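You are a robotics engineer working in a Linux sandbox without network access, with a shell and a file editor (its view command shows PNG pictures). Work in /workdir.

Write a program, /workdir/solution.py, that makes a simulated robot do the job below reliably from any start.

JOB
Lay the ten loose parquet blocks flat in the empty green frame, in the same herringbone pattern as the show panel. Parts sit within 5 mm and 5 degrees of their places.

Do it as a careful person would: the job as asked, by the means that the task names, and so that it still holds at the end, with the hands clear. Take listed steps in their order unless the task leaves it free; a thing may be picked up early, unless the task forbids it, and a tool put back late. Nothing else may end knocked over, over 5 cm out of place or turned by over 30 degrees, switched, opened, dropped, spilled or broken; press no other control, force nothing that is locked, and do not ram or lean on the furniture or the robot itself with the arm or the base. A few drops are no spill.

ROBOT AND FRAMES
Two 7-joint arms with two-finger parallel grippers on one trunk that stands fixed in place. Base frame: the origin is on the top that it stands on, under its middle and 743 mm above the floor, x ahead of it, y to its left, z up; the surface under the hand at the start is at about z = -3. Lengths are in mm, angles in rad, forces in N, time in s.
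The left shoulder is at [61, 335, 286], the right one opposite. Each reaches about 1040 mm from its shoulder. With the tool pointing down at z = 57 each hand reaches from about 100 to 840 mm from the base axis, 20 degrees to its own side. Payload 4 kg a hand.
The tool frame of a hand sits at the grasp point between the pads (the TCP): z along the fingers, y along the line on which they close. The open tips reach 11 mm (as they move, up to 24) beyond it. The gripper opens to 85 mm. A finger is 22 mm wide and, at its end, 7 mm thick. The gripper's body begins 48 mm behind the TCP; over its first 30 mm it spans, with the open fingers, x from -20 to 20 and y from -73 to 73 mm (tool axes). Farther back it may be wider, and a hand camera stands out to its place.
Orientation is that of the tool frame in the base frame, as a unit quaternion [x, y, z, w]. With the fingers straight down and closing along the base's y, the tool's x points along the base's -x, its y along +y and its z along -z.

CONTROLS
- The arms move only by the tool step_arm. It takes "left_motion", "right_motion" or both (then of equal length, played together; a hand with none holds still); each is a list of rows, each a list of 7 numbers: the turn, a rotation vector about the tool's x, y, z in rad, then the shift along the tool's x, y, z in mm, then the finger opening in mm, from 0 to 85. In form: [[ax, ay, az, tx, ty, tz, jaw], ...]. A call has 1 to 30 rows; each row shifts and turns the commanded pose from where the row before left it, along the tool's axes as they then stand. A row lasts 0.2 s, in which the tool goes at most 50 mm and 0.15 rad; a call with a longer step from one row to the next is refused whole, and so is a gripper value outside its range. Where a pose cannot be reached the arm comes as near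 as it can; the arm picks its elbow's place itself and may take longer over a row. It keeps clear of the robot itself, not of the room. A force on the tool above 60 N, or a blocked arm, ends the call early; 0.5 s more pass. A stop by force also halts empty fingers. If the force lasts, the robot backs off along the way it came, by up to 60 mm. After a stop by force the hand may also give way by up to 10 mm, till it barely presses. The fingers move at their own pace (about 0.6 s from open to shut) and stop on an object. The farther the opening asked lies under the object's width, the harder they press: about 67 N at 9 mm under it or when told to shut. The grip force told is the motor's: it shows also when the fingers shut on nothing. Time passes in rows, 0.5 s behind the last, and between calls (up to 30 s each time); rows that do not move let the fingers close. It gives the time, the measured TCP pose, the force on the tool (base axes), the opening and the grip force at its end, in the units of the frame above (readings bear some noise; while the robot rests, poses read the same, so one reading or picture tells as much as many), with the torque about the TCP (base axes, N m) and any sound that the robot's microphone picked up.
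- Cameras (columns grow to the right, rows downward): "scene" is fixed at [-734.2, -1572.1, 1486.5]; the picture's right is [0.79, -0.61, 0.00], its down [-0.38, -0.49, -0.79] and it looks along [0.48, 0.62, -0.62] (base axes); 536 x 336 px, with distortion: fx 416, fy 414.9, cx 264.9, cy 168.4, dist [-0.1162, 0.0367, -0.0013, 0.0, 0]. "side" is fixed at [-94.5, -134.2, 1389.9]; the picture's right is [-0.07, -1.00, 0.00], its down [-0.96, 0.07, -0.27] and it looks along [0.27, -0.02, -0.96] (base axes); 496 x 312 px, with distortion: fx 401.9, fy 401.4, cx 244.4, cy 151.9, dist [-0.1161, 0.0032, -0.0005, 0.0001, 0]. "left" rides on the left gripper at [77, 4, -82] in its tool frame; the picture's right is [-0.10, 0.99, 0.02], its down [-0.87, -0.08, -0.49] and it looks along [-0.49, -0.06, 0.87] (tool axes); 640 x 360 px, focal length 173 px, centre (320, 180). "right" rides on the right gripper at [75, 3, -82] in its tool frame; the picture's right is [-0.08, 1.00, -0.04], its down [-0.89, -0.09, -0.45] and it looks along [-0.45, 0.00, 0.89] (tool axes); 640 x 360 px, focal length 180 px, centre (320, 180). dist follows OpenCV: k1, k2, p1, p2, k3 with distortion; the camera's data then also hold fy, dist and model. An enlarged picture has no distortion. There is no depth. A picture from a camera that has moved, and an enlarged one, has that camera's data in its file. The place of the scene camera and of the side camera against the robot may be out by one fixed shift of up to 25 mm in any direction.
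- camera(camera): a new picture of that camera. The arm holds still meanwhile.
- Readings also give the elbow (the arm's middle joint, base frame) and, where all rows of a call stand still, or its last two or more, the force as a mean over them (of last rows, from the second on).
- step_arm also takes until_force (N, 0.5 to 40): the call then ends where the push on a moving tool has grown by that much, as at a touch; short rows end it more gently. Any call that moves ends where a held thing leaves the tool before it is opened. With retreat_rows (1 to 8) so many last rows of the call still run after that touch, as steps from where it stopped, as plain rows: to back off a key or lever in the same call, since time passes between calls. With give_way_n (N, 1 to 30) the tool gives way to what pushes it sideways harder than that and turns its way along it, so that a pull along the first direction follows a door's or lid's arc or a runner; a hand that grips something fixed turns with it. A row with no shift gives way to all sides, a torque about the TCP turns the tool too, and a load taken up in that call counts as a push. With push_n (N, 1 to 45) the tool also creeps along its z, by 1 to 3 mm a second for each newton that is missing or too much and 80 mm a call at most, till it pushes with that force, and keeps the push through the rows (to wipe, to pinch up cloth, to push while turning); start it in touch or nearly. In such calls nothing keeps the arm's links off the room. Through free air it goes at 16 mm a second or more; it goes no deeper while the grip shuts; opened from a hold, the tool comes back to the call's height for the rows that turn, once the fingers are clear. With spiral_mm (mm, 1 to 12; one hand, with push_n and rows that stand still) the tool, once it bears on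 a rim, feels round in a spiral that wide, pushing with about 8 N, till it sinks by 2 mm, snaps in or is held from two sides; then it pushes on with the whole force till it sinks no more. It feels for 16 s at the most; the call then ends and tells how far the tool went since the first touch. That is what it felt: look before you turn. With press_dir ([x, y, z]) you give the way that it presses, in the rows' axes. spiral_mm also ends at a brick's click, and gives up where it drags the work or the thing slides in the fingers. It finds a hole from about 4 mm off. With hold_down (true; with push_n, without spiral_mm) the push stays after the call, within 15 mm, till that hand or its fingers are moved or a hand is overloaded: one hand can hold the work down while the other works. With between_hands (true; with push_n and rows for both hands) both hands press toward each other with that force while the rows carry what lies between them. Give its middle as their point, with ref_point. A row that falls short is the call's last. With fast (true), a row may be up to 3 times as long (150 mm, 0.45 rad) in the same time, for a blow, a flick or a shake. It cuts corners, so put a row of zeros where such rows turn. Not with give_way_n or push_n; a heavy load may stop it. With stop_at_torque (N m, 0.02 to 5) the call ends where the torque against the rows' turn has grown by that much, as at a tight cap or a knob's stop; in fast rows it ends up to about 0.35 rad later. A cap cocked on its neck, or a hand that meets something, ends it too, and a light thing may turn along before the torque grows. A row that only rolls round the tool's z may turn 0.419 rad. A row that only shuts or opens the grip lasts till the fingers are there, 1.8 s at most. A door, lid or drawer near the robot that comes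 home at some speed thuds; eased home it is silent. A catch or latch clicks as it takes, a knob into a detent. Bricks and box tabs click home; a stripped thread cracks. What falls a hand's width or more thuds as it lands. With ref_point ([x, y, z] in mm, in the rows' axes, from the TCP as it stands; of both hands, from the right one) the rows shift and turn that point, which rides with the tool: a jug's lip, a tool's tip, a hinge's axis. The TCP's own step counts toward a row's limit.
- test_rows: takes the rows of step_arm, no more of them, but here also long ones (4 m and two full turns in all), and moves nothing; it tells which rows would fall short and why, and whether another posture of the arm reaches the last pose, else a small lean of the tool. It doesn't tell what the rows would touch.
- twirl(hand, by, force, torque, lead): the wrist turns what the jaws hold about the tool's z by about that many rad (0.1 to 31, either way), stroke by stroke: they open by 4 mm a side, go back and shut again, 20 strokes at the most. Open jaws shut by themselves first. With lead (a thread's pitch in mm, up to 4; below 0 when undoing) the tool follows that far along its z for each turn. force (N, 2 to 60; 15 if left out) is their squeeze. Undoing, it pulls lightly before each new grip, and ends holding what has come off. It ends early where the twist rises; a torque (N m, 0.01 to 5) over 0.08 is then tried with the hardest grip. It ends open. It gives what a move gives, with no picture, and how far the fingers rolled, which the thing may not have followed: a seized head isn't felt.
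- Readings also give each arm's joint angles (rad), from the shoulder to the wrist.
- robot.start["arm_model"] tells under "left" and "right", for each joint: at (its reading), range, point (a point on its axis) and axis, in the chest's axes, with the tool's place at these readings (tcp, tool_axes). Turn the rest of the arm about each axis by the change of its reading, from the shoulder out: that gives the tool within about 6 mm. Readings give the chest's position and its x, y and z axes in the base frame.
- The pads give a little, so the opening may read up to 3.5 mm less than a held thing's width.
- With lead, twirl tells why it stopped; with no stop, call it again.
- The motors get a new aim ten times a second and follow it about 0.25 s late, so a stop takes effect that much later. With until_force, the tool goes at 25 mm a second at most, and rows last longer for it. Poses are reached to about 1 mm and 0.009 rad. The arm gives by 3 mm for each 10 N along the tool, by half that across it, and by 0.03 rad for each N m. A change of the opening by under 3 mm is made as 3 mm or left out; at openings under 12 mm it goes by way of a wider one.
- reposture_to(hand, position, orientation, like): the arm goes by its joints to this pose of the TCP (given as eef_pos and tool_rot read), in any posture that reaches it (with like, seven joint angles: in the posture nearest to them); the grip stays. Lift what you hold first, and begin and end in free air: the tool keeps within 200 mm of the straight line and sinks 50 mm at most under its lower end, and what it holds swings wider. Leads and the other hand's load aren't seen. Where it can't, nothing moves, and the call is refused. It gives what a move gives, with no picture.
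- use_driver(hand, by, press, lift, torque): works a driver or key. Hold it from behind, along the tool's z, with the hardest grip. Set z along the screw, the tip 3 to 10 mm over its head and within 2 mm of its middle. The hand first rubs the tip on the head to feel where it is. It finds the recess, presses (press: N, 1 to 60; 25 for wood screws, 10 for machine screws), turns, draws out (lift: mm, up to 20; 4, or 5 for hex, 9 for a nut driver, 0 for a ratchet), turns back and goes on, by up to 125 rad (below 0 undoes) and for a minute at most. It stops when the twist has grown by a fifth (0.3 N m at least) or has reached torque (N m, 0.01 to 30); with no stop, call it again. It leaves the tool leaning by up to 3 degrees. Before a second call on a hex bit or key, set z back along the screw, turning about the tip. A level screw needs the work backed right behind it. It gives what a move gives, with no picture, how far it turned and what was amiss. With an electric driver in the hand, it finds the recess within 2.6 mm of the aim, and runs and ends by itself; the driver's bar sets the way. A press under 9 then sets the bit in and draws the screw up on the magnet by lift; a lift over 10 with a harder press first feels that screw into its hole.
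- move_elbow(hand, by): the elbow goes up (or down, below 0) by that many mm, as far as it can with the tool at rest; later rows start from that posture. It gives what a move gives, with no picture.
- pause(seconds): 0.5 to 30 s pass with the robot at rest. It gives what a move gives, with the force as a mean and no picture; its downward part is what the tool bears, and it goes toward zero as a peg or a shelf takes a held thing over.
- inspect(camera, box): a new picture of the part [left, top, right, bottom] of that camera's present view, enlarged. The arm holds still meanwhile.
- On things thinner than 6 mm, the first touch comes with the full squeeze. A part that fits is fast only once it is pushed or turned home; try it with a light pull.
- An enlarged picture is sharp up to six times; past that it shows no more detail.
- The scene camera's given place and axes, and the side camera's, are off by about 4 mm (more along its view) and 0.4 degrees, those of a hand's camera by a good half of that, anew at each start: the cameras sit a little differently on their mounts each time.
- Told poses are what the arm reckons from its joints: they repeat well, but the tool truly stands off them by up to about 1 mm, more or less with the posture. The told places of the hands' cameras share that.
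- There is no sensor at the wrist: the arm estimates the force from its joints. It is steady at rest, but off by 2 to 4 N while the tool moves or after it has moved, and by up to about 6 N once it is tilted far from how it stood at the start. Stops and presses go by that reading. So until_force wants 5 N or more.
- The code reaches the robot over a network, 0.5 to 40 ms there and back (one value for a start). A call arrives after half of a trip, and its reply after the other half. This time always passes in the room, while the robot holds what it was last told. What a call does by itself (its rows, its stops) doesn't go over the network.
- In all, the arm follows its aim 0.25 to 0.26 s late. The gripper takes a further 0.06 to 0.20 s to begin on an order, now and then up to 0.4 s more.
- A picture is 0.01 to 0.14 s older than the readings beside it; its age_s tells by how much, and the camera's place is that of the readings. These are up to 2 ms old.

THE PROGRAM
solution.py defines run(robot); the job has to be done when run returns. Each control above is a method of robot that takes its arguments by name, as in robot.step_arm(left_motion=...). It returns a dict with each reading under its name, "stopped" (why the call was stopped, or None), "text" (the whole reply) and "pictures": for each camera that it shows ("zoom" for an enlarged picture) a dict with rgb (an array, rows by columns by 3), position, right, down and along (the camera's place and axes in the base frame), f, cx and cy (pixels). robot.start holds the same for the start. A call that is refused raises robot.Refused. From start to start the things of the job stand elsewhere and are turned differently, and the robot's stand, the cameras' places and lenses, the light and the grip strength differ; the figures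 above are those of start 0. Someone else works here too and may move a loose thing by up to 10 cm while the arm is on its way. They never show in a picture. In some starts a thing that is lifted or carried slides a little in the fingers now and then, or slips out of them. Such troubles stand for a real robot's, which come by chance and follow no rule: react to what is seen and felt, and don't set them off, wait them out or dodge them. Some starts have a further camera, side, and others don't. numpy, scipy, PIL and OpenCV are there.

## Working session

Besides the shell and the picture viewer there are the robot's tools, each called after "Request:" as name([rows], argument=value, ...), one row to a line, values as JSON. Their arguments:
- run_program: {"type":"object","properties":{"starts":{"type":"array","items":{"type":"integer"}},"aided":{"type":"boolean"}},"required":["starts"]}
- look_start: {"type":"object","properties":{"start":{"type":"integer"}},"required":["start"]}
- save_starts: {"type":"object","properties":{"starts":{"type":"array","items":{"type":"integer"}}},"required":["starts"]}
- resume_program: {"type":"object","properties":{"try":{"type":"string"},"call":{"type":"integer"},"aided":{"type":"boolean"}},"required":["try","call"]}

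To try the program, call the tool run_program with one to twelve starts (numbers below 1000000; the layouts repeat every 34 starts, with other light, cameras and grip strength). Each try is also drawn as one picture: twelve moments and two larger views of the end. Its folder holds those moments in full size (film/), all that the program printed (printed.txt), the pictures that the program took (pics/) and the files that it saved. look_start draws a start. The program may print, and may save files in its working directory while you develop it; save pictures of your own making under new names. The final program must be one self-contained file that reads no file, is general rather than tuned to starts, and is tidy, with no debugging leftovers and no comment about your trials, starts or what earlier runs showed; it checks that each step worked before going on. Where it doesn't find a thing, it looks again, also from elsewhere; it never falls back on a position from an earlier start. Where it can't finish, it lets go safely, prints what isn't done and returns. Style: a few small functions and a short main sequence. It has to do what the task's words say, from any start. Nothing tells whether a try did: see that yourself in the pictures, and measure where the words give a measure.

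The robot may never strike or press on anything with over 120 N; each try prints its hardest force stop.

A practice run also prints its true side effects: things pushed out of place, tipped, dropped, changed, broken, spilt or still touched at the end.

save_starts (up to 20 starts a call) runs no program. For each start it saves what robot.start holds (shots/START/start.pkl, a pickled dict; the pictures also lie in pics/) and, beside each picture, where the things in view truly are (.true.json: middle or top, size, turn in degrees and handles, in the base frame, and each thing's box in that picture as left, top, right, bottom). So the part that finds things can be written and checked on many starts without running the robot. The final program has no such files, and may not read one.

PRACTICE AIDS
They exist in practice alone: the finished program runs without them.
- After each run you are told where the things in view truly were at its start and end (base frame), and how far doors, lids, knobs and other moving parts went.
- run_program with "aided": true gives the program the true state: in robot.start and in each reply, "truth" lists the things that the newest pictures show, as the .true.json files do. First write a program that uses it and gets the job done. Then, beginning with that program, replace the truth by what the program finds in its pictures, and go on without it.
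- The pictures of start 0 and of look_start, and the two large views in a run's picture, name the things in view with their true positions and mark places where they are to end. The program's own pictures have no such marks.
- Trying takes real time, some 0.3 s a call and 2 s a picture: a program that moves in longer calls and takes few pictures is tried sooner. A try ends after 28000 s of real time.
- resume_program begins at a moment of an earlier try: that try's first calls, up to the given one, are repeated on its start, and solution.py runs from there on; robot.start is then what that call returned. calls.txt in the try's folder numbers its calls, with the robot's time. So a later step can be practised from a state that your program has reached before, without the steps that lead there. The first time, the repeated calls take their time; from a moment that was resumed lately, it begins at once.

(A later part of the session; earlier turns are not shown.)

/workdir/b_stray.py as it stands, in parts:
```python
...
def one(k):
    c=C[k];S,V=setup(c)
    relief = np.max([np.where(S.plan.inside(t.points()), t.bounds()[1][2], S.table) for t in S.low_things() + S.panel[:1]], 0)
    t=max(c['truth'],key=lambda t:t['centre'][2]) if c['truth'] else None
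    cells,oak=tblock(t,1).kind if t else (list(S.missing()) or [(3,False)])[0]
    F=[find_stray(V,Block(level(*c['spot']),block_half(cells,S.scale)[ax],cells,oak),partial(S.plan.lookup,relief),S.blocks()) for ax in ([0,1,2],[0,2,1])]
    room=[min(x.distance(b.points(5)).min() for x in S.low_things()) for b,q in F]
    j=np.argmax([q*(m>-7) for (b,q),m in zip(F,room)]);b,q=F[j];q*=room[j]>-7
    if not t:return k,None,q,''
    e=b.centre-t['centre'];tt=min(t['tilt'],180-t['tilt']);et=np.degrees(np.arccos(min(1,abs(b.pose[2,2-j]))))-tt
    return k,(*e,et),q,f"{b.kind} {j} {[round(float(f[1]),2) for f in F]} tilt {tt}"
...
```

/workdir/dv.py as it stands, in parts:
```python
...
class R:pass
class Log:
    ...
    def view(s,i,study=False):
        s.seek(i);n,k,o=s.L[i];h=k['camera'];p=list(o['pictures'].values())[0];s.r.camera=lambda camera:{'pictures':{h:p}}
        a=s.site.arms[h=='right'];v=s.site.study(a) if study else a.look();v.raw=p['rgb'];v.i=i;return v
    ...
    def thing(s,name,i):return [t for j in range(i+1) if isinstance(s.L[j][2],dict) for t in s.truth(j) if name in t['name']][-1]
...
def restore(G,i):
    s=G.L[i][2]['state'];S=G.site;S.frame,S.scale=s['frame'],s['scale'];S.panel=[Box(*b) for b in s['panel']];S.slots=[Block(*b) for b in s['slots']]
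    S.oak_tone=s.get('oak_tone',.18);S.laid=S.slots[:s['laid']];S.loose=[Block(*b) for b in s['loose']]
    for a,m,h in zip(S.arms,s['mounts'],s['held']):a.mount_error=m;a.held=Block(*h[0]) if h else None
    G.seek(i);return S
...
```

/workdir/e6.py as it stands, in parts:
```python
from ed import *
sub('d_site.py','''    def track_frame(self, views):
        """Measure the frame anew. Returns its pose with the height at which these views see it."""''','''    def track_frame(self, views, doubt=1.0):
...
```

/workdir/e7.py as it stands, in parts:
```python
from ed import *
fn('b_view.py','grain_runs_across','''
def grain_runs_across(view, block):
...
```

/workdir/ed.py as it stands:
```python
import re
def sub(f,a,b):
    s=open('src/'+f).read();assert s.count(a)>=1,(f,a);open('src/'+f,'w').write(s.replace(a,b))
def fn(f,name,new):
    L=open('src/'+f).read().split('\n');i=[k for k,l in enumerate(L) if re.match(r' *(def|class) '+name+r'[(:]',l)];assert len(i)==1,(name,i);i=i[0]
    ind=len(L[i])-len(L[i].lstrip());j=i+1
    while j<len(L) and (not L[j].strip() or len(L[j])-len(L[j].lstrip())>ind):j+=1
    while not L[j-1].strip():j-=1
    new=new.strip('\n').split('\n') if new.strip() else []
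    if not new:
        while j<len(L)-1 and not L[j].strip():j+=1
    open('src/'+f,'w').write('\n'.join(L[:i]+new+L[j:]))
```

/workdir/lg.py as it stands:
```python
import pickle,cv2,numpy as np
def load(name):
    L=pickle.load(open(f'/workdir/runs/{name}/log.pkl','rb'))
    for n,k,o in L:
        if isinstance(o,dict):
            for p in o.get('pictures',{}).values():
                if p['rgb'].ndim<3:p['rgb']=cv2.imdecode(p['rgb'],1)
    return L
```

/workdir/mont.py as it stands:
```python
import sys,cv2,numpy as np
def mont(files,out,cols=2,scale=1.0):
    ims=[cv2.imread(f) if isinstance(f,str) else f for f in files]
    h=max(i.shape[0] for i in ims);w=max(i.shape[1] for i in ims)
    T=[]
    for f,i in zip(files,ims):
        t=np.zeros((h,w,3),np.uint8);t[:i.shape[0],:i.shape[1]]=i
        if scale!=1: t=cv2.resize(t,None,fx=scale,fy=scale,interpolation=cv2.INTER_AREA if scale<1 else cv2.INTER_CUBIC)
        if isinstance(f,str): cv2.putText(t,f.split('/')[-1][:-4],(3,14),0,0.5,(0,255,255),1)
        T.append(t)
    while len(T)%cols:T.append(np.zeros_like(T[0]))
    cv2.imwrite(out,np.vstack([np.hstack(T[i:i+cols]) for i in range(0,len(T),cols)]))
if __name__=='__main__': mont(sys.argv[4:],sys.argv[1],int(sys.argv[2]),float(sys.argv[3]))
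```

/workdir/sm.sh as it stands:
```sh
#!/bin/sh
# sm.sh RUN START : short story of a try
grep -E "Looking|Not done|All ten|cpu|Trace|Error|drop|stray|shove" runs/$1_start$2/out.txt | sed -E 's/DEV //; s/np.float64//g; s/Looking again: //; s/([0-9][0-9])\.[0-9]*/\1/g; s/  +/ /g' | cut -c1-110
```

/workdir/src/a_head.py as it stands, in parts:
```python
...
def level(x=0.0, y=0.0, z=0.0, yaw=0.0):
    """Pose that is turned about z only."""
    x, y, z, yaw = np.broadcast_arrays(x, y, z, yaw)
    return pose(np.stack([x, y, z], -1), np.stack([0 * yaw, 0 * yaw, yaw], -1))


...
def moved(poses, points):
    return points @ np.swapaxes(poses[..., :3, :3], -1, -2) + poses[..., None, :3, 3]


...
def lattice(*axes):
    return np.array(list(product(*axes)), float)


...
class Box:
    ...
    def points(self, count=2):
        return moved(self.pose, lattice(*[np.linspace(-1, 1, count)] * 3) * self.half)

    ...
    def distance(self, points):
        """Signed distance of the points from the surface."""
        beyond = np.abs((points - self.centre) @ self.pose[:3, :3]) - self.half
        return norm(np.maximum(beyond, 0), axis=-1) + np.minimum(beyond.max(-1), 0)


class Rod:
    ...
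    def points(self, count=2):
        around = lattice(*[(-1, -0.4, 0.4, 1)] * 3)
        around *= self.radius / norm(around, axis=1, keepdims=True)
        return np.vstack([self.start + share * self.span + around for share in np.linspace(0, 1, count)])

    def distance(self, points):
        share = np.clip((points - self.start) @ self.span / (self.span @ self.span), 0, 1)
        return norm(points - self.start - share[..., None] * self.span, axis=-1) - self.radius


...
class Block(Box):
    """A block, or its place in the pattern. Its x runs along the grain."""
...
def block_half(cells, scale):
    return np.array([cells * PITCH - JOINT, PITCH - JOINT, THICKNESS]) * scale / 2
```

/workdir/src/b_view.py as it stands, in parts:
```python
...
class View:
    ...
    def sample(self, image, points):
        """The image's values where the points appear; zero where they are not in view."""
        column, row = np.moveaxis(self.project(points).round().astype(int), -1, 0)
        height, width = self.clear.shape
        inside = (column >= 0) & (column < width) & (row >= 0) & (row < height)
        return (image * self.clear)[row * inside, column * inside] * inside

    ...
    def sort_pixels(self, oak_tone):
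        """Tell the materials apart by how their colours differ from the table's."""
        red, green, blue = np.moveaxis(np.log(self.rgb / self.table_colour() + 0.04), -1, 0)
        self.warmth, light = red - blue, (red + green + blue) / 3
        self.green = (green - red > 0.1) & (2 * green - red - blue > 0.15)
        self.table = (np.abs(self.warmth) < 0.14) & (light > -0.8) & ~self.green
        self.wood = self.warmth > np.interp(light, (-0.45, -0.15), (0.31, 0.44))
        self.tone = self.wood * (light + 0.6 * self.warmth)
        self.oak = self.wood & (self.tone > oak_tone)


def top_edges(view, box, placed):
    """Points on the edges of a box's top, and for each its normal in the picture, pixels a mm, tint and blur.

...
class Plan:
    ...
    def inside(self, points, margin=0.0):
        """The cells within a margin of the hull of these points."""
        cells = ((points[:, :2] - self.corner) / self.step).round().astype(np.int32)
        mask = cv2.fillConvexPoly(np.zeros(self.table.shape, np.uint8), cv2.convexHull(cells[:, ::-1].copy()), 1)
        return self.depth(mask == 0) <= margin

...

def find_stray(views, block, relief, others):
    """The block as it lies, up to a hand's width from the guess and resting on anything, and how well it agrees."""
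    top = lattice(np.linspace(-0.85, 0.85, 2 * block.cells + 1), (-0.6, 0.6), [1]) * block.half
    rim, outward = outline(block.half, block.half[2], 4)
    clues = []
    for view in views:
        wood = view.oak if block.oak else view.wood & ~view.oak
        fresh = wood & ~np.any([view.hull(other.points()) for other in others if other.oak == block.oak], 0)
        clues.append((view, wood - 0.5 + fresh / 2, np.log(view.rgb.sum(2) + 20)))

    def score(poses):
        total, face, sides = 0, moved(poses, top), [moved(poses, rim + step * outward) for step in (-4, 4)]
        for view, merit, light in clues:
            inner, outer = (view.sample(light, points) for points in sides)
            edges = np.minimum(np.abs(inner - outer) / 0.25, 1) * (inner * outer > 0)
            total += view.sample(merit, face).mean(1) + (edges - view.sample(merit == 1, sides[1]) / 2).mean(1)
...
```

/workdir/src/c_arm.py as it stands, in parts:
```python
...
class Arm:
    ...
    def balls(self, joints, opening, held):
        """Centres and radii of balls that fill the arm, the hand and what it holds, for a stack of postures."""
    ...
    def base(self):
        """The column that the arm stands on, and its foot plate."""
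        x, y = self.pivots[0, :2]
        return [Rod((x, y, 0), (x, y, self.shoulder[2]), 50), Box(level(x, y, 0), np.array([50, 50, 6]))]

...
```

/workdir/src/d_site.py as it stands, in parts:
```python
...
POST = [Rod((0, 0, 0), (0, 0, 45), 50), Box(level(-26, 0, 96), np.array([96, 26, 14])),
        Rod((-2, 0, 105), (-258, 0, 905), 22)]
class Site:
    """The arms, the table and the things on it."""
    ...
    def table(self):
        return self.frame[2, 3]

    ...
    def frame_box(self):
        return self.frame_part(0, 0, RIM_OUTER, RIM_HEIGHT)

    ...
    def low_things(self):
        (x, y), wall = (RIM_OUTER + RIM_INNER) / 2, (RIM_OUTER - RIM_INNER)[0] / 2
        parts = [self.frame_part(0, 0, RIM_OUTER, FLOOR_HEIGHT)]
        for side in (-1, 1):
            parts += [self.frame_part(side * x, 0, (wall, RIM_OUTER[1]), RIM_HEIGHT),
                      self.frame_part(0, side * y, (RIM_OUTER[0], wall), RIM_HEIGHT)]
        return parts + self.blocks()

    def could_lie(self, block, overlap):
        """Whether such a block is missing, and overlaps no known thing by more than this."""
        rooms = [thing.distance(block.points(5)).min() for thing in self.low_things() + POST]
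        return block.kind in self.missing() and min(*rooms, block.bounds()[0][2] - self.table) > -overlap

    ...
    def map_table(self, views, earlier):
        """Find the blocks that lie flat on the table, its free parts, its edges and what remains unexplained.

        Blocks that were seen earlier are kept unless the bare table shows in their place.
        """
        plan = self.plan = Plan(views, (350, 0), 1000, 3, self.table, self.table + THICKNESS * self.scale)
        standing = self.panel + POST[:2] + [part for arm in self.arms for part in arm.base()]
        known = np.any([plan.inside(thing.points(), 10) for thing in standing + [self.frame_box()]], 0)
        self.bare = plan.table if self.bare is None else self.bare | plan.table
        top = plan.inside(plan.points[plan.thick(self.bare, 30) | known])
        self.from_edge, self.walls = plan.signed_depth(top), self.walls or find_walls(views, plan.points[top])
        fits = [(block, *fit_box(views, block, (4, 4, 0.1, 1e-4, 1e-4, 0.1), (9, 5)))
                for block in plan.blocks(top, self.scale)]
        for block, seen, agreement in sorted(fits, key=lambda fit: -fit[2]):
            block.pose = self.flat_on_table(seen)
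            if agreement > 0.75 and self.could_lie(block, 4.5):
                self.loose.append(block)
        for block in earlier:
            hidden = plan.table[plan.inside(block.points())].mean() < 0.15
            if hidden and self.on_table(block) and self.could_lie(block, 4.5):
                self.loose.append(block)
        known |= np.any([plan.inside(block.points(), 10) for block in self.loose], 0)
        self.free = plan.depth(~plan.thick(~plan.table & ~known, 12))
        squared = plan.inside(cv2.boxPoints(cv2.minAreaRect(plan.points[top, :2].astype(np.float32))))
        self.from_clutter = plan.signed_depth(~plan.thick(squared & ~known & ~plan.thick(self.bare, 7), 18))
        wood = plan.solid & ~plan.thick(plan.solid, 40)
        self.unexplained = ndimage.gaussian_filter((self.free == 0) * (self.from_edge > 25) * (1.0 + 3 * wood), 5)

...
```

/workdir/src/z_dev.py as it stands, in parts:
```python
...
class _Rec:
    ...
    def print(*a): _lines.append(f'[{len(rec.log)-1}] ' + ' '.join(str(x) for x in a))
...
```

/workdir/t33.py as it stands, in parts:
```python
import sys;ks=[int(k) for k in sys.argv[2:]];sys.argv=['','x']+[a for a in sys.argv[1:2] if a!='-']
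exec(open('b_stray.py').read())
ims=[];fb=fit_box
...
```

Request:
run_program(starts=[51180,3,16,30,5,17,28,24], aided=true)

```text
start 51180: the program ran to its end; ended at 508 s after 167 calls; force stops 0; side effects: none; picture: runs/024_start51180/film.png
truly, at the start (base frame, mm): long smoked oak block middle [427.0, 483.0, 3.0], turned -146.0 degrees; long oak block middle [547.0, 105.0, 3.0], turned 50.0 degrees; long oak block middle [546.0, 257.0, 3.0], turned -166.0 degrees; short smoked oak block middle [52.0, 154.0, 3.0], turned 108.0 degrees; long oak block middle [167.0, -118.0, 3.0], turned 38.0 degrees; square smoked oak block middle [151.0, -7.0, 3.0], turned -73.0 degrees; square smoked oak block middle [317.0, -109.0, 3.0], turned -52.0 degrees; short smoked oak block middle [757.0, 192.0, 3.0], turned -5.0 degrees; long oak block middle [199.0, -297.0, 3.0], turned 47.0 degrees; long smoked oak block middle [-33.0, -138.0, 3.0], turned -152.0 degrees; show panel middle [531.0, -148.0, 132.0], turned -137.0 degrees; parquet frame middle [321.0, 116.0, 5.0], turned -139.0 degrees
truly, at the end (base frame, mm): long smoked oak block middle [427.0, 483.0, 3.0], turned -146.0 degrees; long oak block middle [547.0, 105.0, 3.0], turned 50.0 degrees; long oak block middle [546.0, 257.0, 3.0], turned -166.0 degrees; short smoked oak block middle [52.0, 154.0, 3.0], turned 108.0 degrees; long oak block middle [167.0, -118.0, 3.0], turned 38.0 degrees; square smoked oak block middle [151.0, -7.0, 3.0], turned -73.0 degrees; square smoked oak block middle [317.0, -109.0, 3.0], turned -52.0 degrees; short smoked oak block middle [757.0, 192.0, 3.0], turned -5.0 degrees; long oak block middle [199.0, -297.0, 3.0], turned 47.0 degrees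; long smoked oak block middle [-33.0, -138.0, 3.0], turned -152.0 degrees; wax carton middle [1009.0, 230.0, 49.0], turned -135.0 degrees

start 3: the program ran to its end; ended at 619 s after 198 calls; force stops 0; side effects: none; picture: runs/024_start3/film.png
truly, at the start (base frame, mm): long smoked oak block middle [186.0, 282.0, 3.0], turned -106.0 degrees; long oak block middle [115.0, -14.0, 3.0], turned 105.0 degrees; long oak block middle [733.0, -34.0, 3.0], turned 178.0 degrees; short smoked oak block middle [327.0, 241.0, 3.0], turned 121.0 degrees; long oak block middle [741.0, -100.0, 3.0], turned 179.0 degrees; square smoked oak block middle [199.0, 124.0, 3.0], turned 166.0 degrees; square smoked oak block middle [228.0, -221.0, 3.0], turned -30.0 degrees; short smoked oak block middle [225.0, 17.0, 3.0], turned -22.0 degrees; long oak block middle [781.0, -218.0, 3.0], turned 87.0 degrees; long smoked oak block middle [742.0, 98.0, 3.0], turned -93.0 degrees; show panel middle [472.0, -267.0, 132.0], turned 169.0 degrees; parquet frame middle [455.0, 7.0, 5.0], turned 173.0 degrees
truly, at the end (base frame, mm): long smoked oak block middle [186.0, 282.0, 3.0], turned -106.0 degrees; long oak block middle [115.0, -14.0, 3.0], turned 105.0 degrees; long oak block middle [733.0, -34.0, 3.0], turned 178.0 degrees; short smoked oak block middle [327.0, 241.0, 3.0], turned 121.0 degrees; long oak block middle [741.0, -100.0, 3.0], turned 179.0 degrees; square smoked oak block middle [199.0, 124.0, 3.0], turned 166.0 degrees; square smoked oak block middle [228.0, -221.0, 3.0], turned -30.0 degrees; short smoked oak block middle [225.0, 17.0, 3.0], turned -22.0 degrees; long oak block middle [781.0, -218.0, 3.0], turned 87.0 degrees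; long smoked oak block middle [742.0, 98.0, 3.0], turned -93.0 degrees; glide carton middle [-140.0, -280.0, 21.0], turned -151.0 degrees

start 16: the program ran to its end; ended at 661 s after 228 calls; force stops 0; side effects: none; picture: runs/024_start16/film.png
truly, at the start (base frame, mm): long smoked oak block middle [183.0, -219.0, 5.0], turned 120.0 degrees; long oak block middle [776.0, 83.0, 5.0], turned -161.0 degrees; long oak block middle [210.0, 50.0, 5.0], turned -3.0 degrees; short smoked oak block middle [351.0, 214.0, 5.0], turned 50.0 degrees; long oak block middle [729.0, 246.0, 5.0], turned 20.0 degrees; square smoked oak block middle [113.0, 159.0, 5.0], turned 9.0 degrees; square smoked oak block middle [92.0, 17.0, 5.0], turned -22.0 degrees; short smoked oak block middle [651.0, -284.0, 5.0], turned 80.0 degrees; long oak block middle [195.0, -34.0, 5.0], turned 174.0 degrees; long smoked oak block middle [769.0, -37.0, 5.0], turned 136.0 degrees; show panel middle [440.0, -251.0, 121.0], turned 176.0 degrees; parquet frame middle [480.0, -14.0, 7.0], turned 177.0 degrees
truly, at the end (base frame, mm): long smoked oak block middle [183.0, -219.0, 5.0], turned 120.0 degrees; long oak block middle [776.0, 83.0, 5.0], turned -161.0 degrees; long oak block middle [210.0, 50.0, 5.0], turned -3.0 degrees; short smoked oak block middle [351.0, 214.0, 5.0], turned 50.0 degrees; long oak block middle [729.0, 246.0, 5.0], turned 20.0 degrees; square smoked oak block middle [113.0, 159.0, 5.0], turned 9.0 degrees; square smoked oak block middle [92.0, 17.0, 5.0], turned -22.0 degrees; short smoked oak block middle [651.0, -284.0, 5.0], turned 80.0 degrees; long oak block middle [195.0, -34.0, 5.0], turned 174.0 degrees; long smoked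 oak block middle [769.0, -37.0, 5.0], turned 136.0 degrees; glide carton middle [-129.0, -352.0, 23.0], turned 13.0 degrees

start 30: the program ran to its end; ended at 876 s after 288 calls; force stops 0; side effects: none; picture: runs/024_start30/film.png
truly, at the start (base frame, mm): long smoked oak block middle [711.0, -114.0, 5.0], turned -169.0 degrees; long oak block middle [142.0, -202.0, 5.0], turned 116.0 degrees; long oak block middle [713.0, 199.0, 5.0], turned -116.0 degrees; short smoked oak block middle [351.0, -185.0, 5.0], turned -19.0 degrees; long oak block middle [149.0, -68.0, 5.0], turned -170.0 degrees; square smoked oak block middle [31.0, 103.0, 5.0], turned -107.0 degrees; square smoked oak block middle [235.0, -179.0, 5.0], turned -179.0 degrees; short smoked oak block middle [676.0, -306.0, 5.0], turned -82.0 degrees; long oak block middle [199.0, 75.0, 5.0], turned 8.0 degrees; long smoked oak block middle [744.0, 42.0, 5.0], turned -3.0 degrees; show panel middle [426.0, -353.0, 133.0], turned 175.0 degrees; parquet frame middle [453.0, -19.0, 7.0], turned 175.0 degrees
truly, at the end (base frame, mm): long smoked oak block middle [711.0, -114.0, 5.0], turned -169.0 degrees; long oak block middle [142.0, -202.0, 5.0], turned 116.0 degrees; long oak block middle [713.0, 199.0, 5.0], turned -116.0 degrees; short smoked oak block middle [351.0, -185.0, 5.0], turned -19.0 degrees; long oak block middle [149.0, -68.0, 5.0], turned -170.0 degrees; square smoked oak block middle [31.0, 103.0, 5.0], turned -107.0 degrees; square smoked oak block middle [235.0, -179.0, 5.0], turned -179.0 degrees; short smoked oak block middle [676.0, -306.0, 5.0], turned -82.0 degrees; long oak block middle [199.0, 75.0, 5.0], turned 8.0 degrees;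 long smoked oak block middle [744.0, 42.0, 5.0], turned -3.0 degrees; show panel middle [426.0, -353.0, 133.0], turned 175.0 degrees; wax carton middle [976.0, -415.0, 50.0], turned 162.0 degrees; parquet frame middle [453.0, -19.0, 7.0], turned 175.0 degrees

start 5: the program ran to its end; ended at 624 s after 217 calls; force stops 0; side effects: none; picture: runs/024_start5/film.png
truly, at the start (base frame, mm): long smoked oak block middle [220.0, -65.0, 2.0], turned -154.0 degrees; long oak block middle [301.0, -211.0, 2.0], turned -17.0 degrees; long oak block middle [304.0, 448.0, 2.0], turned 69.0 degrees; short smoked oak block middle [139.0, 46.0, 2.0], turned 84.0 degrees; long oak block middle [545.0, 356.0, 2.0], turned 134.0 degrees; square smoked oak block middle [100.0, -116.0, 2.0], turned -178.0 degrees; square smoked oak block middle [341.0, -67.0, 2.0], turned -113.0 degrees; short smoked oak block middle [-57.0, 94.0, 2.0], turned 54.0 degrees; long oak block middle [650.0, 424.0, 2.0], turned -100.0 degrees; long smoked oak block middle [561.0, 547.0, 2.0], turned -122.0 degrees; parquet frame middle [380.0, 180.0, 4.0], turned -139.0 degrees; show panel middle [601.0, -72.0, 132.0], turned -139.0 degrees
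truly, at the end (base frame, mm): long smoked oak block middle [220.0, -65.0, 2.0], turned -154.0 degrees; long oak block middle [301.0, -211.0, 2.0], turned -17.0 degrees; long oak block middle [304.0, 448.0, 2.0], turned 69.0 degrees; short smoked oak block middle [139.0, 46.0, 2.0], turned 84.0 degrees; long oak block middle [545.0, 356.0, 2.0], turned 134.0 degrees; square smoked oak block middle [100.0, -116.0, 2.0], turned -178.0 degrees; square smoked oak block middle [341.0, -67.0, 2.0], turned -113.0 degrees; short smoked oak block middle [-57.0, 94.0, 2.0], turned 54.0 degrees; long oak block middle [650.0, 424.0, 2.0], turned -100.0 degrees; long smoked oak block middle [561.0, 547.0, 2.0], turned -122.0 degrees; wax carton middle [1068.0, 299.0, 49.0], turned -135.0 degrees; show panel middle [601.0, -72.0, 132.0], turned -139.0 degrees

start 17: the program ran to its end; ended at 607 s after 209 calls; force stops 0; side effects: none; picture: runs/024_start17/film.png
truly, at the start (base frame, mm): long smoked oak block middle [497.0, 473.0, 6.0], turned -146.0 degrees; long oak block middle [120.0, -139.0, 6.0], turned -38.0 degrees; long oak block middle [334.0, -171.0, 6.0], turned 30.0 degrees; short smoked oak block middle [283.0, 468.0, 6.0], turned -78.0 degrees; long oak block middle [240.0, -79.0, 6.0], turned -53.0 degrees; square smoked oak block middle [-61.0, 94.0, 6.0], turned -24.0 degrees; square smoked oak block middle [410.0, 37.0, 6.0], turned 174.0 degrees; short smoked oak block middle [102.0, 74.0, 6.0], turned -99.0 degrees; long oak block middle [757.0, 335.0, 6.0], turned 150.0 degrees; long smoked oak block middle [595.0, 389.0, 6.0], turned -144.0 degrees; show panel middle [623.0, 36.0, 133.0], turned -131.0 degrees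; parquet frame middle [355.0, 224.0, 8.0], turned -131.0 degrees
truly, at the end (base frame, mm): long smoked oak block middle [497.0, 473.0, 6.0], turned -146.0 degrees; long oak block middle [120.0, -139.0, 6.0], turned -38.0 degrees; long oak block middle [334.0, -171.0, 6.0], turned 30.0 degrees; short smoked oak block middle [283.0, 468.0, 6.0], turned -78.0 degrees; long oak block middle [240.0, -79.0, 6.0], turned -53.0 degrees; square smoked oak block middle [-61.0, 94.0, 6.0], turned -24.0 degrees; square smoked oak block middle [410.0, 37.0, 6.0], turned 174.0 degrees; short smoked oak block middle [102.0, 74.0, 6.0], turned -99.0 degrees; long oak block middle [757.0, 335.0, 6.0], turned 150.0 degrees; long smoked oak block middle [595.0, 389.0, 6.0], turned -144.0 degrees; parquet frame middle [355.0, 224.0, 8.0], turned -131.0 degrees

start 28: the program ran to its end; ended at 641 s after 201 calls; force stops 0; side effects: none; picture: runs/024_start28/film.png
truly, at the start (base frame, mm): long smoked oak block middle [207.0, -72.0, 1.0], turned 51.0 degrees; long oak block middle [376.0, -138.0, 1.0], turned -13.0 degrees; long oak block middle [450.0, 474.0, 1.0], turned -137.0 degrees; short smoked oak block middle [321.0, 543.0, 1.0], turned -133.0 degrees; long oak block middle [505.0, 409.0, 1.0], turned -134.0 degrees; square smoked oak block middle [-14.0, 131.0, 1.0], turned -167.0 degrees; square smoked oak block middle [242.0, -269.0, 1.0], turned -134.0 degrees; short smoked oak block middle [181.0, 18.0, 1.0], turned -129.0 degrees; long oak block middle [734.0, 259.0, 1.0], turned -57.0 degrees; long smoked oak block middle [102.0, -114.0, 1.0], turned 110.0 degrees; show panel middle [574.0, 57.0, 125.0], turned -134.0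 degrees; parquet frame middle [353.0, 191.0, 3.0], turned -129.0 degrees
truly, at the end (base frame, mm): long smoked oak block middle [207.0, -72.0, 1.0], turned 51.0 degrees; long oak block middle [376.0, -138.0, 1.0], turned -13.0 degrees; long oak block middle [450.0, 474.0, 1.0], turned -137.0 degrees; short smoked oak block middle [321.0, 543.0, 1.0], turned -133.0 degrees; long oak block middle [505.0, 409.0, 1.0], turned -134.0 degrees; square smoked oak block middle [-14.0, 131.0, 1.0], turned -167.0 degrees; square smoked oak block middle [242.0, -269.0, 1.0], turned -134.0 degrees; short smoked oak block middle [181.0, 18.0, 1.0], turned -129.0 degrees; long oak block middle [734.0, 259.0, 1.0], turned -57.0 degrees; long smoked oak block middle [102.0, -114.0, 1.0], turned 110.0 degrees; glide carton middle [289.0, -467.0, 20.0], turned -131.0 degrees

start 24: the program ran to its end; ended at 589 s after 205 calls; force stops 0; side effects: none; picture: runs/024_start24/film.png
truly, at the start (base frame, mm): long smoked oak block middle [826.0, 5.0, 2.0], turned 74.0 degrees; long oak block middle [33.0, -101.0, 2.0], turned 4.0 degrees; long oak block middle [373.0, -206.0, 2.0], turned 1.0 degrees; short smoked oak block middle [788.0, -338.0, 2.0], turned 59.0 degrees; long oak block middle [684.0, -295.0, 2.0], turned 93.0 degrees; square smoked oak block middle [722.0, -63.0, 2.0], turned -40.0 degrees; square smoked oak block middle [582.0, 134.0, 2.0], turned 85.0 degrees; short smoked oak block middle [730.0, 67.0, 2.0], turned -53.0 degrees; long oak block middle [180.0, 222.0, 2.0], turned 8.0 degrees; long smoked oak block middle [142.0, 50.0, 2.0], turned -9.0 degrees; show panel middle [460.0, 291.0, 121.0], turned -3.0 degrees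; parquet frame middle [457.0, -40.0, 4.0], turned -5.0 degrees
truly, at the end (base frame, mm): long smoked oak block middle [826.0, 5.0, 2.0], turned 74.0 degrees; long oak block middle [33.0, -101.0, 2.0], turned 4.0 degrees; long oak block middle [373.0, -206.0, 2.0], turned 1.0 degrees; short smoked oak block middle [788.0, -338.0, 2.0], turned 59.0 degrees; long oak block middle [684.0, -295.0, 2.0], turned 93.0 degrees; square smoked oak block middle [722.0, -63.0, 2.0], turned -40.0 degrees; square smoked oak block middle [582.0, 134.0, 2.0], turned 85.0 degrees; short smoked oak block middle [730.0, 67.0, 2.0], turned -53.0 degrees; long oak block middle [180.0, 222.0, 2.0], turned 8.0 degrees; long smoked oak block middle [142.0, 50.0, 2.0], turned -9.0 degrees; show panel middle [460.0, 291.0, 121.0], turned -3.0 degrees; glide carton middle [1036.0, 285.0, 20.0], turned 4.0 degrees; parquet frame middle [457.0, -40.0, 4.0], turned -5.0 degrees
```

```bash
cd /workdir; cat > t72.py <<'E'
exec(open('dv.py').read())
for d in sorted(glob.glob(f'runs/{sys.argv[1]}_start*')):
    L=pickle.load(open(d+'/log.pkl','rb'));r=R();r.start=L[0][2];S=Site(r)
    T=[t for n,k,o in L if isinstance(o,dict) for t in o.get('truth',[]) if 'carton' in t['name']];out=[]
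    for name in sorted({t['name'] for t in T}):
        ts=[t for t in T if t['name']==name];t=ts[0];B=Box(level(*t['centre'],np.radians(t['yaw'])),np.r_[t['size'][:2],np.ptp(t['foot_top_z'])]/2);m=999
        for a in S.arms:
            Q=np.array([o[a.name+'_joint angles'] for n,k,o in L if isinstance(o,dict) and 'left_eef_pos' in o])
            c,rad=a.balls(np.linspace(Q[:-1],Q[1:],8).reshape(-1,7),85,None);m=min(m,(B.distance(c)-rad).min())
        out.append((name[:4],int(np.ptp(t['foot_top_z'])),'moved',int(np.ptp([x['centre'] for x in ts],axis=0).max()),'room',int(m)))
    txt=open(d+'/out.txt').read()
    print(d[14:],out,sorted(map(float,re.findall(r'\] ([01]\.\d+) \(1, True',txt)))[-2:],re.findall('Looking again: (.{30})',txt))
E
python3 t72.py 024
```

```text
16 [('glid', 57, 'moved', 0, 'room', 124)] [0.57, 0.59] []
17 [('glid', 99, 'moved', 0, 'room', 83), ('wax ', 119, 'moved', 0, 'room', 91)] [0.61, 0.65] []
24 [('glid', 57, 'moved', 0, 'room', 164), ('wax ', 119, 'moved', 0, 'room', 71)] [0.66, 0.89] []
28 [('glid', 60, 'moved', 0, 'room', 118), ('wax ', 127, 'moved', 0, 'room', 77)] [0.56, 0.75] []
3 [('glid', 56, 'moved', 0, 'room', 130), ('wax ', 123, 'moved', 0, 'room', 114)] [0.79, 0.81] []
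30 [('glid', 58, 'moved', 0, 'room', 125), ('wax ', 113, 'moved', 0, 'room', 90)] [0.53, 0.53] []
5 [('glid', 60, 'moved', 0, 'room', 96), ('wax ', 115, 'moved', 0, 'room', 126)] [0.47, 0.54] []
51180 [('glid', 153, 'moved', 0, 'room', 39), ('wax ', 114, 'moved', 0, 'room', 91)] [0.58, 0.61] []
```

```bash
cd /workdir; for s in 24 28 3; do ./sm.sh 024 $s | grep -E "\] 0\.[789][0-9]* \(1, True"; done
```

```text
[74] stray [ -20 -370] 4 [0.89, 0.27] 0.89 (1, True) False [ 23 -319 1.66] [0. 0.01]
[178] stray [742 257] 4 [0.75, 0.75, 1.0, 0.8] 0.75 (1, True) False [758 218 1.23] [-0.03 -0.06]
[53] stray [709 -34] 4 [0.77, 0.52, 0.99, 0.63] 0.77 (1, True) False [ 785 -100 2.74] [ 0.01 -0.02]
[53] stray [709 -34] 4 [0.75, 0.74, 1.0, 0.28] 0.75 (1, True) False [686 -34 3.01] [ 0.06 -0.07]
[53] stray [709 -34] 4 [0.75, 0.76, 1.0, 0.32] 0.75 (1, True) False [686 -34 3.16] [ 0.07 -0.08]
[95] stray [-110 -226] 2 [0.72, 0.81, 0.56, 0.62] 0.81 (1, True) True [-201 -280 24] [-0.68 0.17]
[95] stray [-110 -226] 2 [0.64, 0.73, 0.61, 0.64] 0.73 (1, True) True [-241 -320 57] [0.64 0.31]
[152] stray [-119 -226] 2 [0.67, 0.79] 0.79 (1, True) True [-184 -277 22] [ 0.23 -0.02]
```

```bash
cd /workdir; python3 - <<'E'
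from ed import *
sub('b_view.py',"        wood = view.oak if block.oak else view.wood & ~view.oak\n","        wood = view.wood_like(block)\n")
sub('b_view.py',"""        self.oak = self.wood & (self.tone > oak_tone)
""","""        self.oak = self.wood & (self.tone > oak_tone)

    def wood_like(self, block):
        return self.wood & (self.oak == block.oak)
""")
sub('b_view.py',"def find_stray(",'''def wood_share(views, block):
    """How much of the block's top shows wood of its colour."""
    top = moved(block.pose, lattice(*[np.linspace(-0.8, 0.8, 5)] * 2, [1]) * block.half)
    wood = sum(view.sample(view.wood_like(block), top).sum() for view in views)
    return wood / max(sum(view.sample(1, top).sum() for view in views), 1)


def find_stray(''')
sub('d_site.py',"for thing in self.low_things() + POST]\n        return block.kind","for thing in self.low_things() + self.footings()]\n        return block.kind")
sub('d_site.py',"    def could_lie(",'''    def footings(self):
        """The parts of the panel and the robot that stand on the table."""
        return self.panel[:1] + POST[:1] + [part for arm in self.arms for part in arm.base()]

    def could_lie(''')
sub('d_site.py',"""        standing = self.panel + POST[:2] + [part for arm in self.arms for part in arm.base()]
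        known = np.any([plan.inside(thing.points(), 10) for thing in standing + [self.frame_box()]], 0)
""","""        standing = self.footings() + self.panel[1:] + [POST[1], self.frame_box()]
        known = np.any([plan.inside(thing.points(), 10) for thing in standing], 0)
""")
s=open('b_stray.py').read()
s=s.replace("    if not t:return k,None,q,''","    print('W',int(bool(t)),round(q,2),round(wood_share(V,b),2),flush=True)\n    if not t:return k,None,q,''");open('b_stray.py','w').write(s)
E
timeout 500 python3 b_stray.py a > o0.txt 2>&1; grep "^W 1" o0.txt | sort -k4 -n | head -6 | tr '\n' ';'; grep "^W 0" o0.txt | tr '\n' ';'; tail -1 o0.txt
cat > t73.py <<'E'
exec(open('dv.py').read())
for name,i,n,c in (('024_start24',74,4,(23,-319,1.7)),('024_start3',95,2,(-201,-280,24)),('024_start3',95,2,(-241,-320,57)),('024_start3',152,2,(-184,-277,22))):
    G=Log(name);S=restore(G,i);V=[G.view(k,True) for k in [k for k in G.pics if k<=i][-n:]]
    print([round(float(wood_share(V,Block(level(*c),block_half(1,1),1,oak))),2) for oak in (True,False)])
E
python3 t73.py
```

```text
W 1 0.98 0.77;W 1 0.98 0.92;W 1 0.93 0.97;W 1 0.96 0.98;W 1 0.83 1.0;W 1 0.83 1.0;W 0 0.0 0.95;W 0 0.35 0.79;W 0 0.0 0.42;W 0 0.58 0.65;W 0 0.8 0.31;W 0 0.38 0.64;W 0 0.4 0.3;W 0 0.33 0.68;W 0 0.43 0.14;W 0 0.29 0.83;W 0 0.0 1.0;W 0 0.22 0.76;W 0 0.43 0.76;W 0 0.0 0.96;W 0 0.57 0.41;91 median [0.44 0.35 0.67 0.95] p90 [0.9  0.91 1.61 2.57] false [0.8  0.58 0.57 0.43 0.43 0.4  0.38 0.35]
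[0.0, 0.0]Traceback (most recent call last):
  File "/workdir/t73.py", line 3, in <module>
    G=Log(name);S=restore(G,i);V=[G.view(k,True) for k in [k for k in G.pics if k<=i][-n:]]
                  ~~~~~~~^^^^^
  File "<string>", line 41, in restore
TypeError: string indices must be integers, not 'str'
```

```bash
cd /workdir && ls && cat build.sh && wc -l src/*.py && cat src/z_dev.py
```

```text
__pycache__
b_frame.py
b_held.py
b_route.py
b_stray.py
b_view.bak
build.sh
dv.py
e1.py
e2.py
e3.py
e4.py
e5.py
e6.py
e7.py
ed.py
ev.py
exp_calib.py
final_v2.py
final_v3.py
frame.pkl
grain.pkl
held.pkl
held2.pkl
held3.pkl
kin.py
lg.py
m017.txt
m022.txt
meas.py
mk_stray.py
mont.py
o0.txt
o1.txt
o2.txt
o3.txt
pan.pkl
pics
res.py
rp.py
runs
shots
shove_020_start13604_287.pkl
shove_020_start13604_318.pkl
shove_020_start13604_471.pkl
shove_020_start13604_501.pkl
shove_020_start13604_532.pkl
shove_020_start13604_562.pkl
shove_020_start34016_153.pkl
shove_020_start34016_211.pkl
shove_020_start34016_241.pkl
shove_020_start34016_322.pkl
shove_020_start37421_331.pkl
site_020_start23810_53.pkl
site_020_start34016_179.pkl
sm.sh
solution.py
src
start0
stray.pkl
t1.py
t10.py
t11.py
t12.py
t13.py
t14.py
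t15.py
t16.py
t17.py
t18.py
t19.py
t19b.py
t2.py
t20.py
t21.py
t22.py
t23.py
t24.py
t25.py
t26.py
t27.py
t27b.py
t28.py
t29.py
t3.py
t30.py
t31.py
t32.py
t33.py
t4.py
t40.py
t41.py
t42.py
t43.py
t44.py
t45.py
t46.py
t47.py
t48.py
t49.py
t5.py
t50.py
t51.py
t52.py
t53.py
t54.py
t55.py
t56.py
t57.py
t6.py
t60.py
t61.py
t62.py
t63.py
t64.py
t65.py
t66.py
t67.py
t68.py
t69.py
t7.py
t70.py
t71.py
t72.py
t73.py
t8.py
t9.py
tidy.py
tmp.pkl
tr.py
truths.txt
v
var1.py
var2.py
#!/bin/sh
cd /workdir
if [ "$1" = final ]; then cat src/[a-y]_*.py | grep -v '"DEV' > solution.py; else cat src/*.py > solution.py; fi
python3 -m py_compile solution.py
  144 src/a_head.py
  404 src/b_view.py
  199 src/c_arm.py
  219 src/d_site.py
  228 src/e_plan.py
  376 src/f_work.py
   70 src/z_dev.py
 1640 total


import pickle, copy, time as _time
DROP, DROP2 = 0.0, 0 and (0.15, 0.15, 0.15, 0.15, 0.15, 0.15, 0.15, 0.4, 0.8, 1)
class _Rec:
    def __init__(s, robot):
        s.r = robot; s.start = robot.start; s.Refused = robot.Refused; s.log = [('start', {}, robot.start)]
        s.rng = np.random.default_rng(int(robot.start['pictures']['left']['rgb'].sum())); s.dropped = set()
    def drop(s, kw):
        site = _sites[0]; arm = site.arms[kw['hand'] == 'right']; n = len(site.laid)
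        if not arm.held or n in s.dropped or s.rng.random() > DROP: return
        q = np.linspace(arm.joints, kw['like'], 21)[1:]; tools = arm.forward(q)[0]
        near = np.flatnonzero(site.frame_box().distance(tools[:, :3, 3] * (1, 1, 0) + (0, 0, 10)) < 45)
        if not len(near): return
        k = s.rng.choice(near); s.dropped.add(n); j = arm.jaw; tilt = s.rng.normal(0, .07, 2).clip(-.1, .1).tolist()
        s.r.reposture_to(hand=arm.name, position=tools[k, :3, 3].tolist(), orientation=Rotation.from_matrix(tools[k, :3, :3]).as_quat().tolist(), like=q[k].tolist())
        print('DEV drop', tools[k, :3, 3])
        return s.r.step_arm(**{arm.name + '_motion': [tilt + [0, 0, 0, -5, j], [0] * 6 + [75], [0] * 6 + [75], [0] * 6 + [j]]})
    def drop2(s, kw):
        site = _sites[0]; arm = site.arms['right_motion' in kw]; n = len(site.laid); rows = kw[arm.name + '_motion']
        if not (DROP2 and arm.held and 'until_force' in kw and len(rows) > 21 and rows[0][5] > 0.8) or n in s.dropped: return
        s.dropped.add(n)
        if s.rng.random() > DROP2[n]: return
        k = s.rng.integers(1, 20); j = arm.jaw; print('DEV drop2', n, k)
        return s.r.step_arm(**{arm.name + '_motion': rows[:k] + [[0] * 6 + [75], [0] * 6 + [75], [0] * 6 + [j]]})
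    def __getattr__(s, name):
        def call(**kw):
            try: out = name == 'reposture_to' and s.drop(kw) or name == 'step_arm' and s.drop2(kw) or getattr(s.r, name)(**kw)
            except s.r.Refused as e:
                s.log.append((name, kw, str(e))); raise
            if name == 'camera':
                S = _sites[0]; B = lambda bs: [tuple(vars(b).values()) for b in bs if b]
                out['state'] = copy.deepcopy(dict(oak_tone=S.oak_tone, frame=S.frame, scale=S.scale, mounts=[a.mount_error for a in S.arms], held=[B([a.held]) for a in S.arms],
                                    panel=B(S.panel), slots=B(S.slots), laid=len(S.laid), loose=B(S.loose)))
            s.log.append((name, kw, out)); return out
        return call
WEDGE = ()
_ease, _wedged = ease_in, set()
def ease_in(site, arm, slot, seated):
    n = len(site.laid)
    if n not in WEDGE or n in _wedged: return _ease(site, arm, slot, seated)
    _wedged.add(n); d = RANDOM.uniform(8, 19)
    arm.feel(pose(site.frame[:3, :3] @ ((1.2, -d, 27) if slot.oak else (-d, 1.2, 27))) @ seated, force=10)
    j = arm.jaw; print('DEV drop wedge', n, d)
    arm.robot.step_arm(**{arm.name + '_motion': [[0] * 6 + [80]] * 3 + [[0] * 5 + [-30, 80], [0] * 6 + [j]]})
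    arm.move(level(z=30) @ arm.aim); arm.move(arm.aim)
EXPLORE = 1
if EXPLORE:
    def work(site):
        survey(site, 0); feel_height(site); Site.missing = lambda s: Counter({(1, True): 1}) + (Counter(x.kind for x in s.open_slots) - Counter(b.kind for b in s.loose))
        for k in range(3):
            try: survey(site, k)
            except Setback as e: print('Looking again:', e)
        return True
_run, _lines, _sites, _init = run, [], [], Site.__init__
Site.__init__ = lambda s, r: (_init(s, r), _sites.append(s))[0]
def run(robot):
    global print
    rec = _Rec(robot); real = print
    np.set_printoptions(precision=2, suppress=True, linewidth=200, legacy='1.25')
    def print(*a): _lines.append(f'[{len(rec.log)-1}] ' + ' '.join(str(x) for x in a))
    try: _run(rec)
    except Exception:
        import traceback; print(traceback.format_exc()); real('CRASH')
    finally:
        print('cpu', round(_time.process_time()))
        for n, k, o in rec.log:
            if isinstance(o, dict):
                for p in o.get('pictures', {}).values(): p['rgb'] = cv2.imencode('.png', p['rgb'])[1]
        pickle.dump(rec.log, open('log.pkl', 'wb')); open('out.txt', 'w').write('\n'.join(_lines) + '\n')
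```

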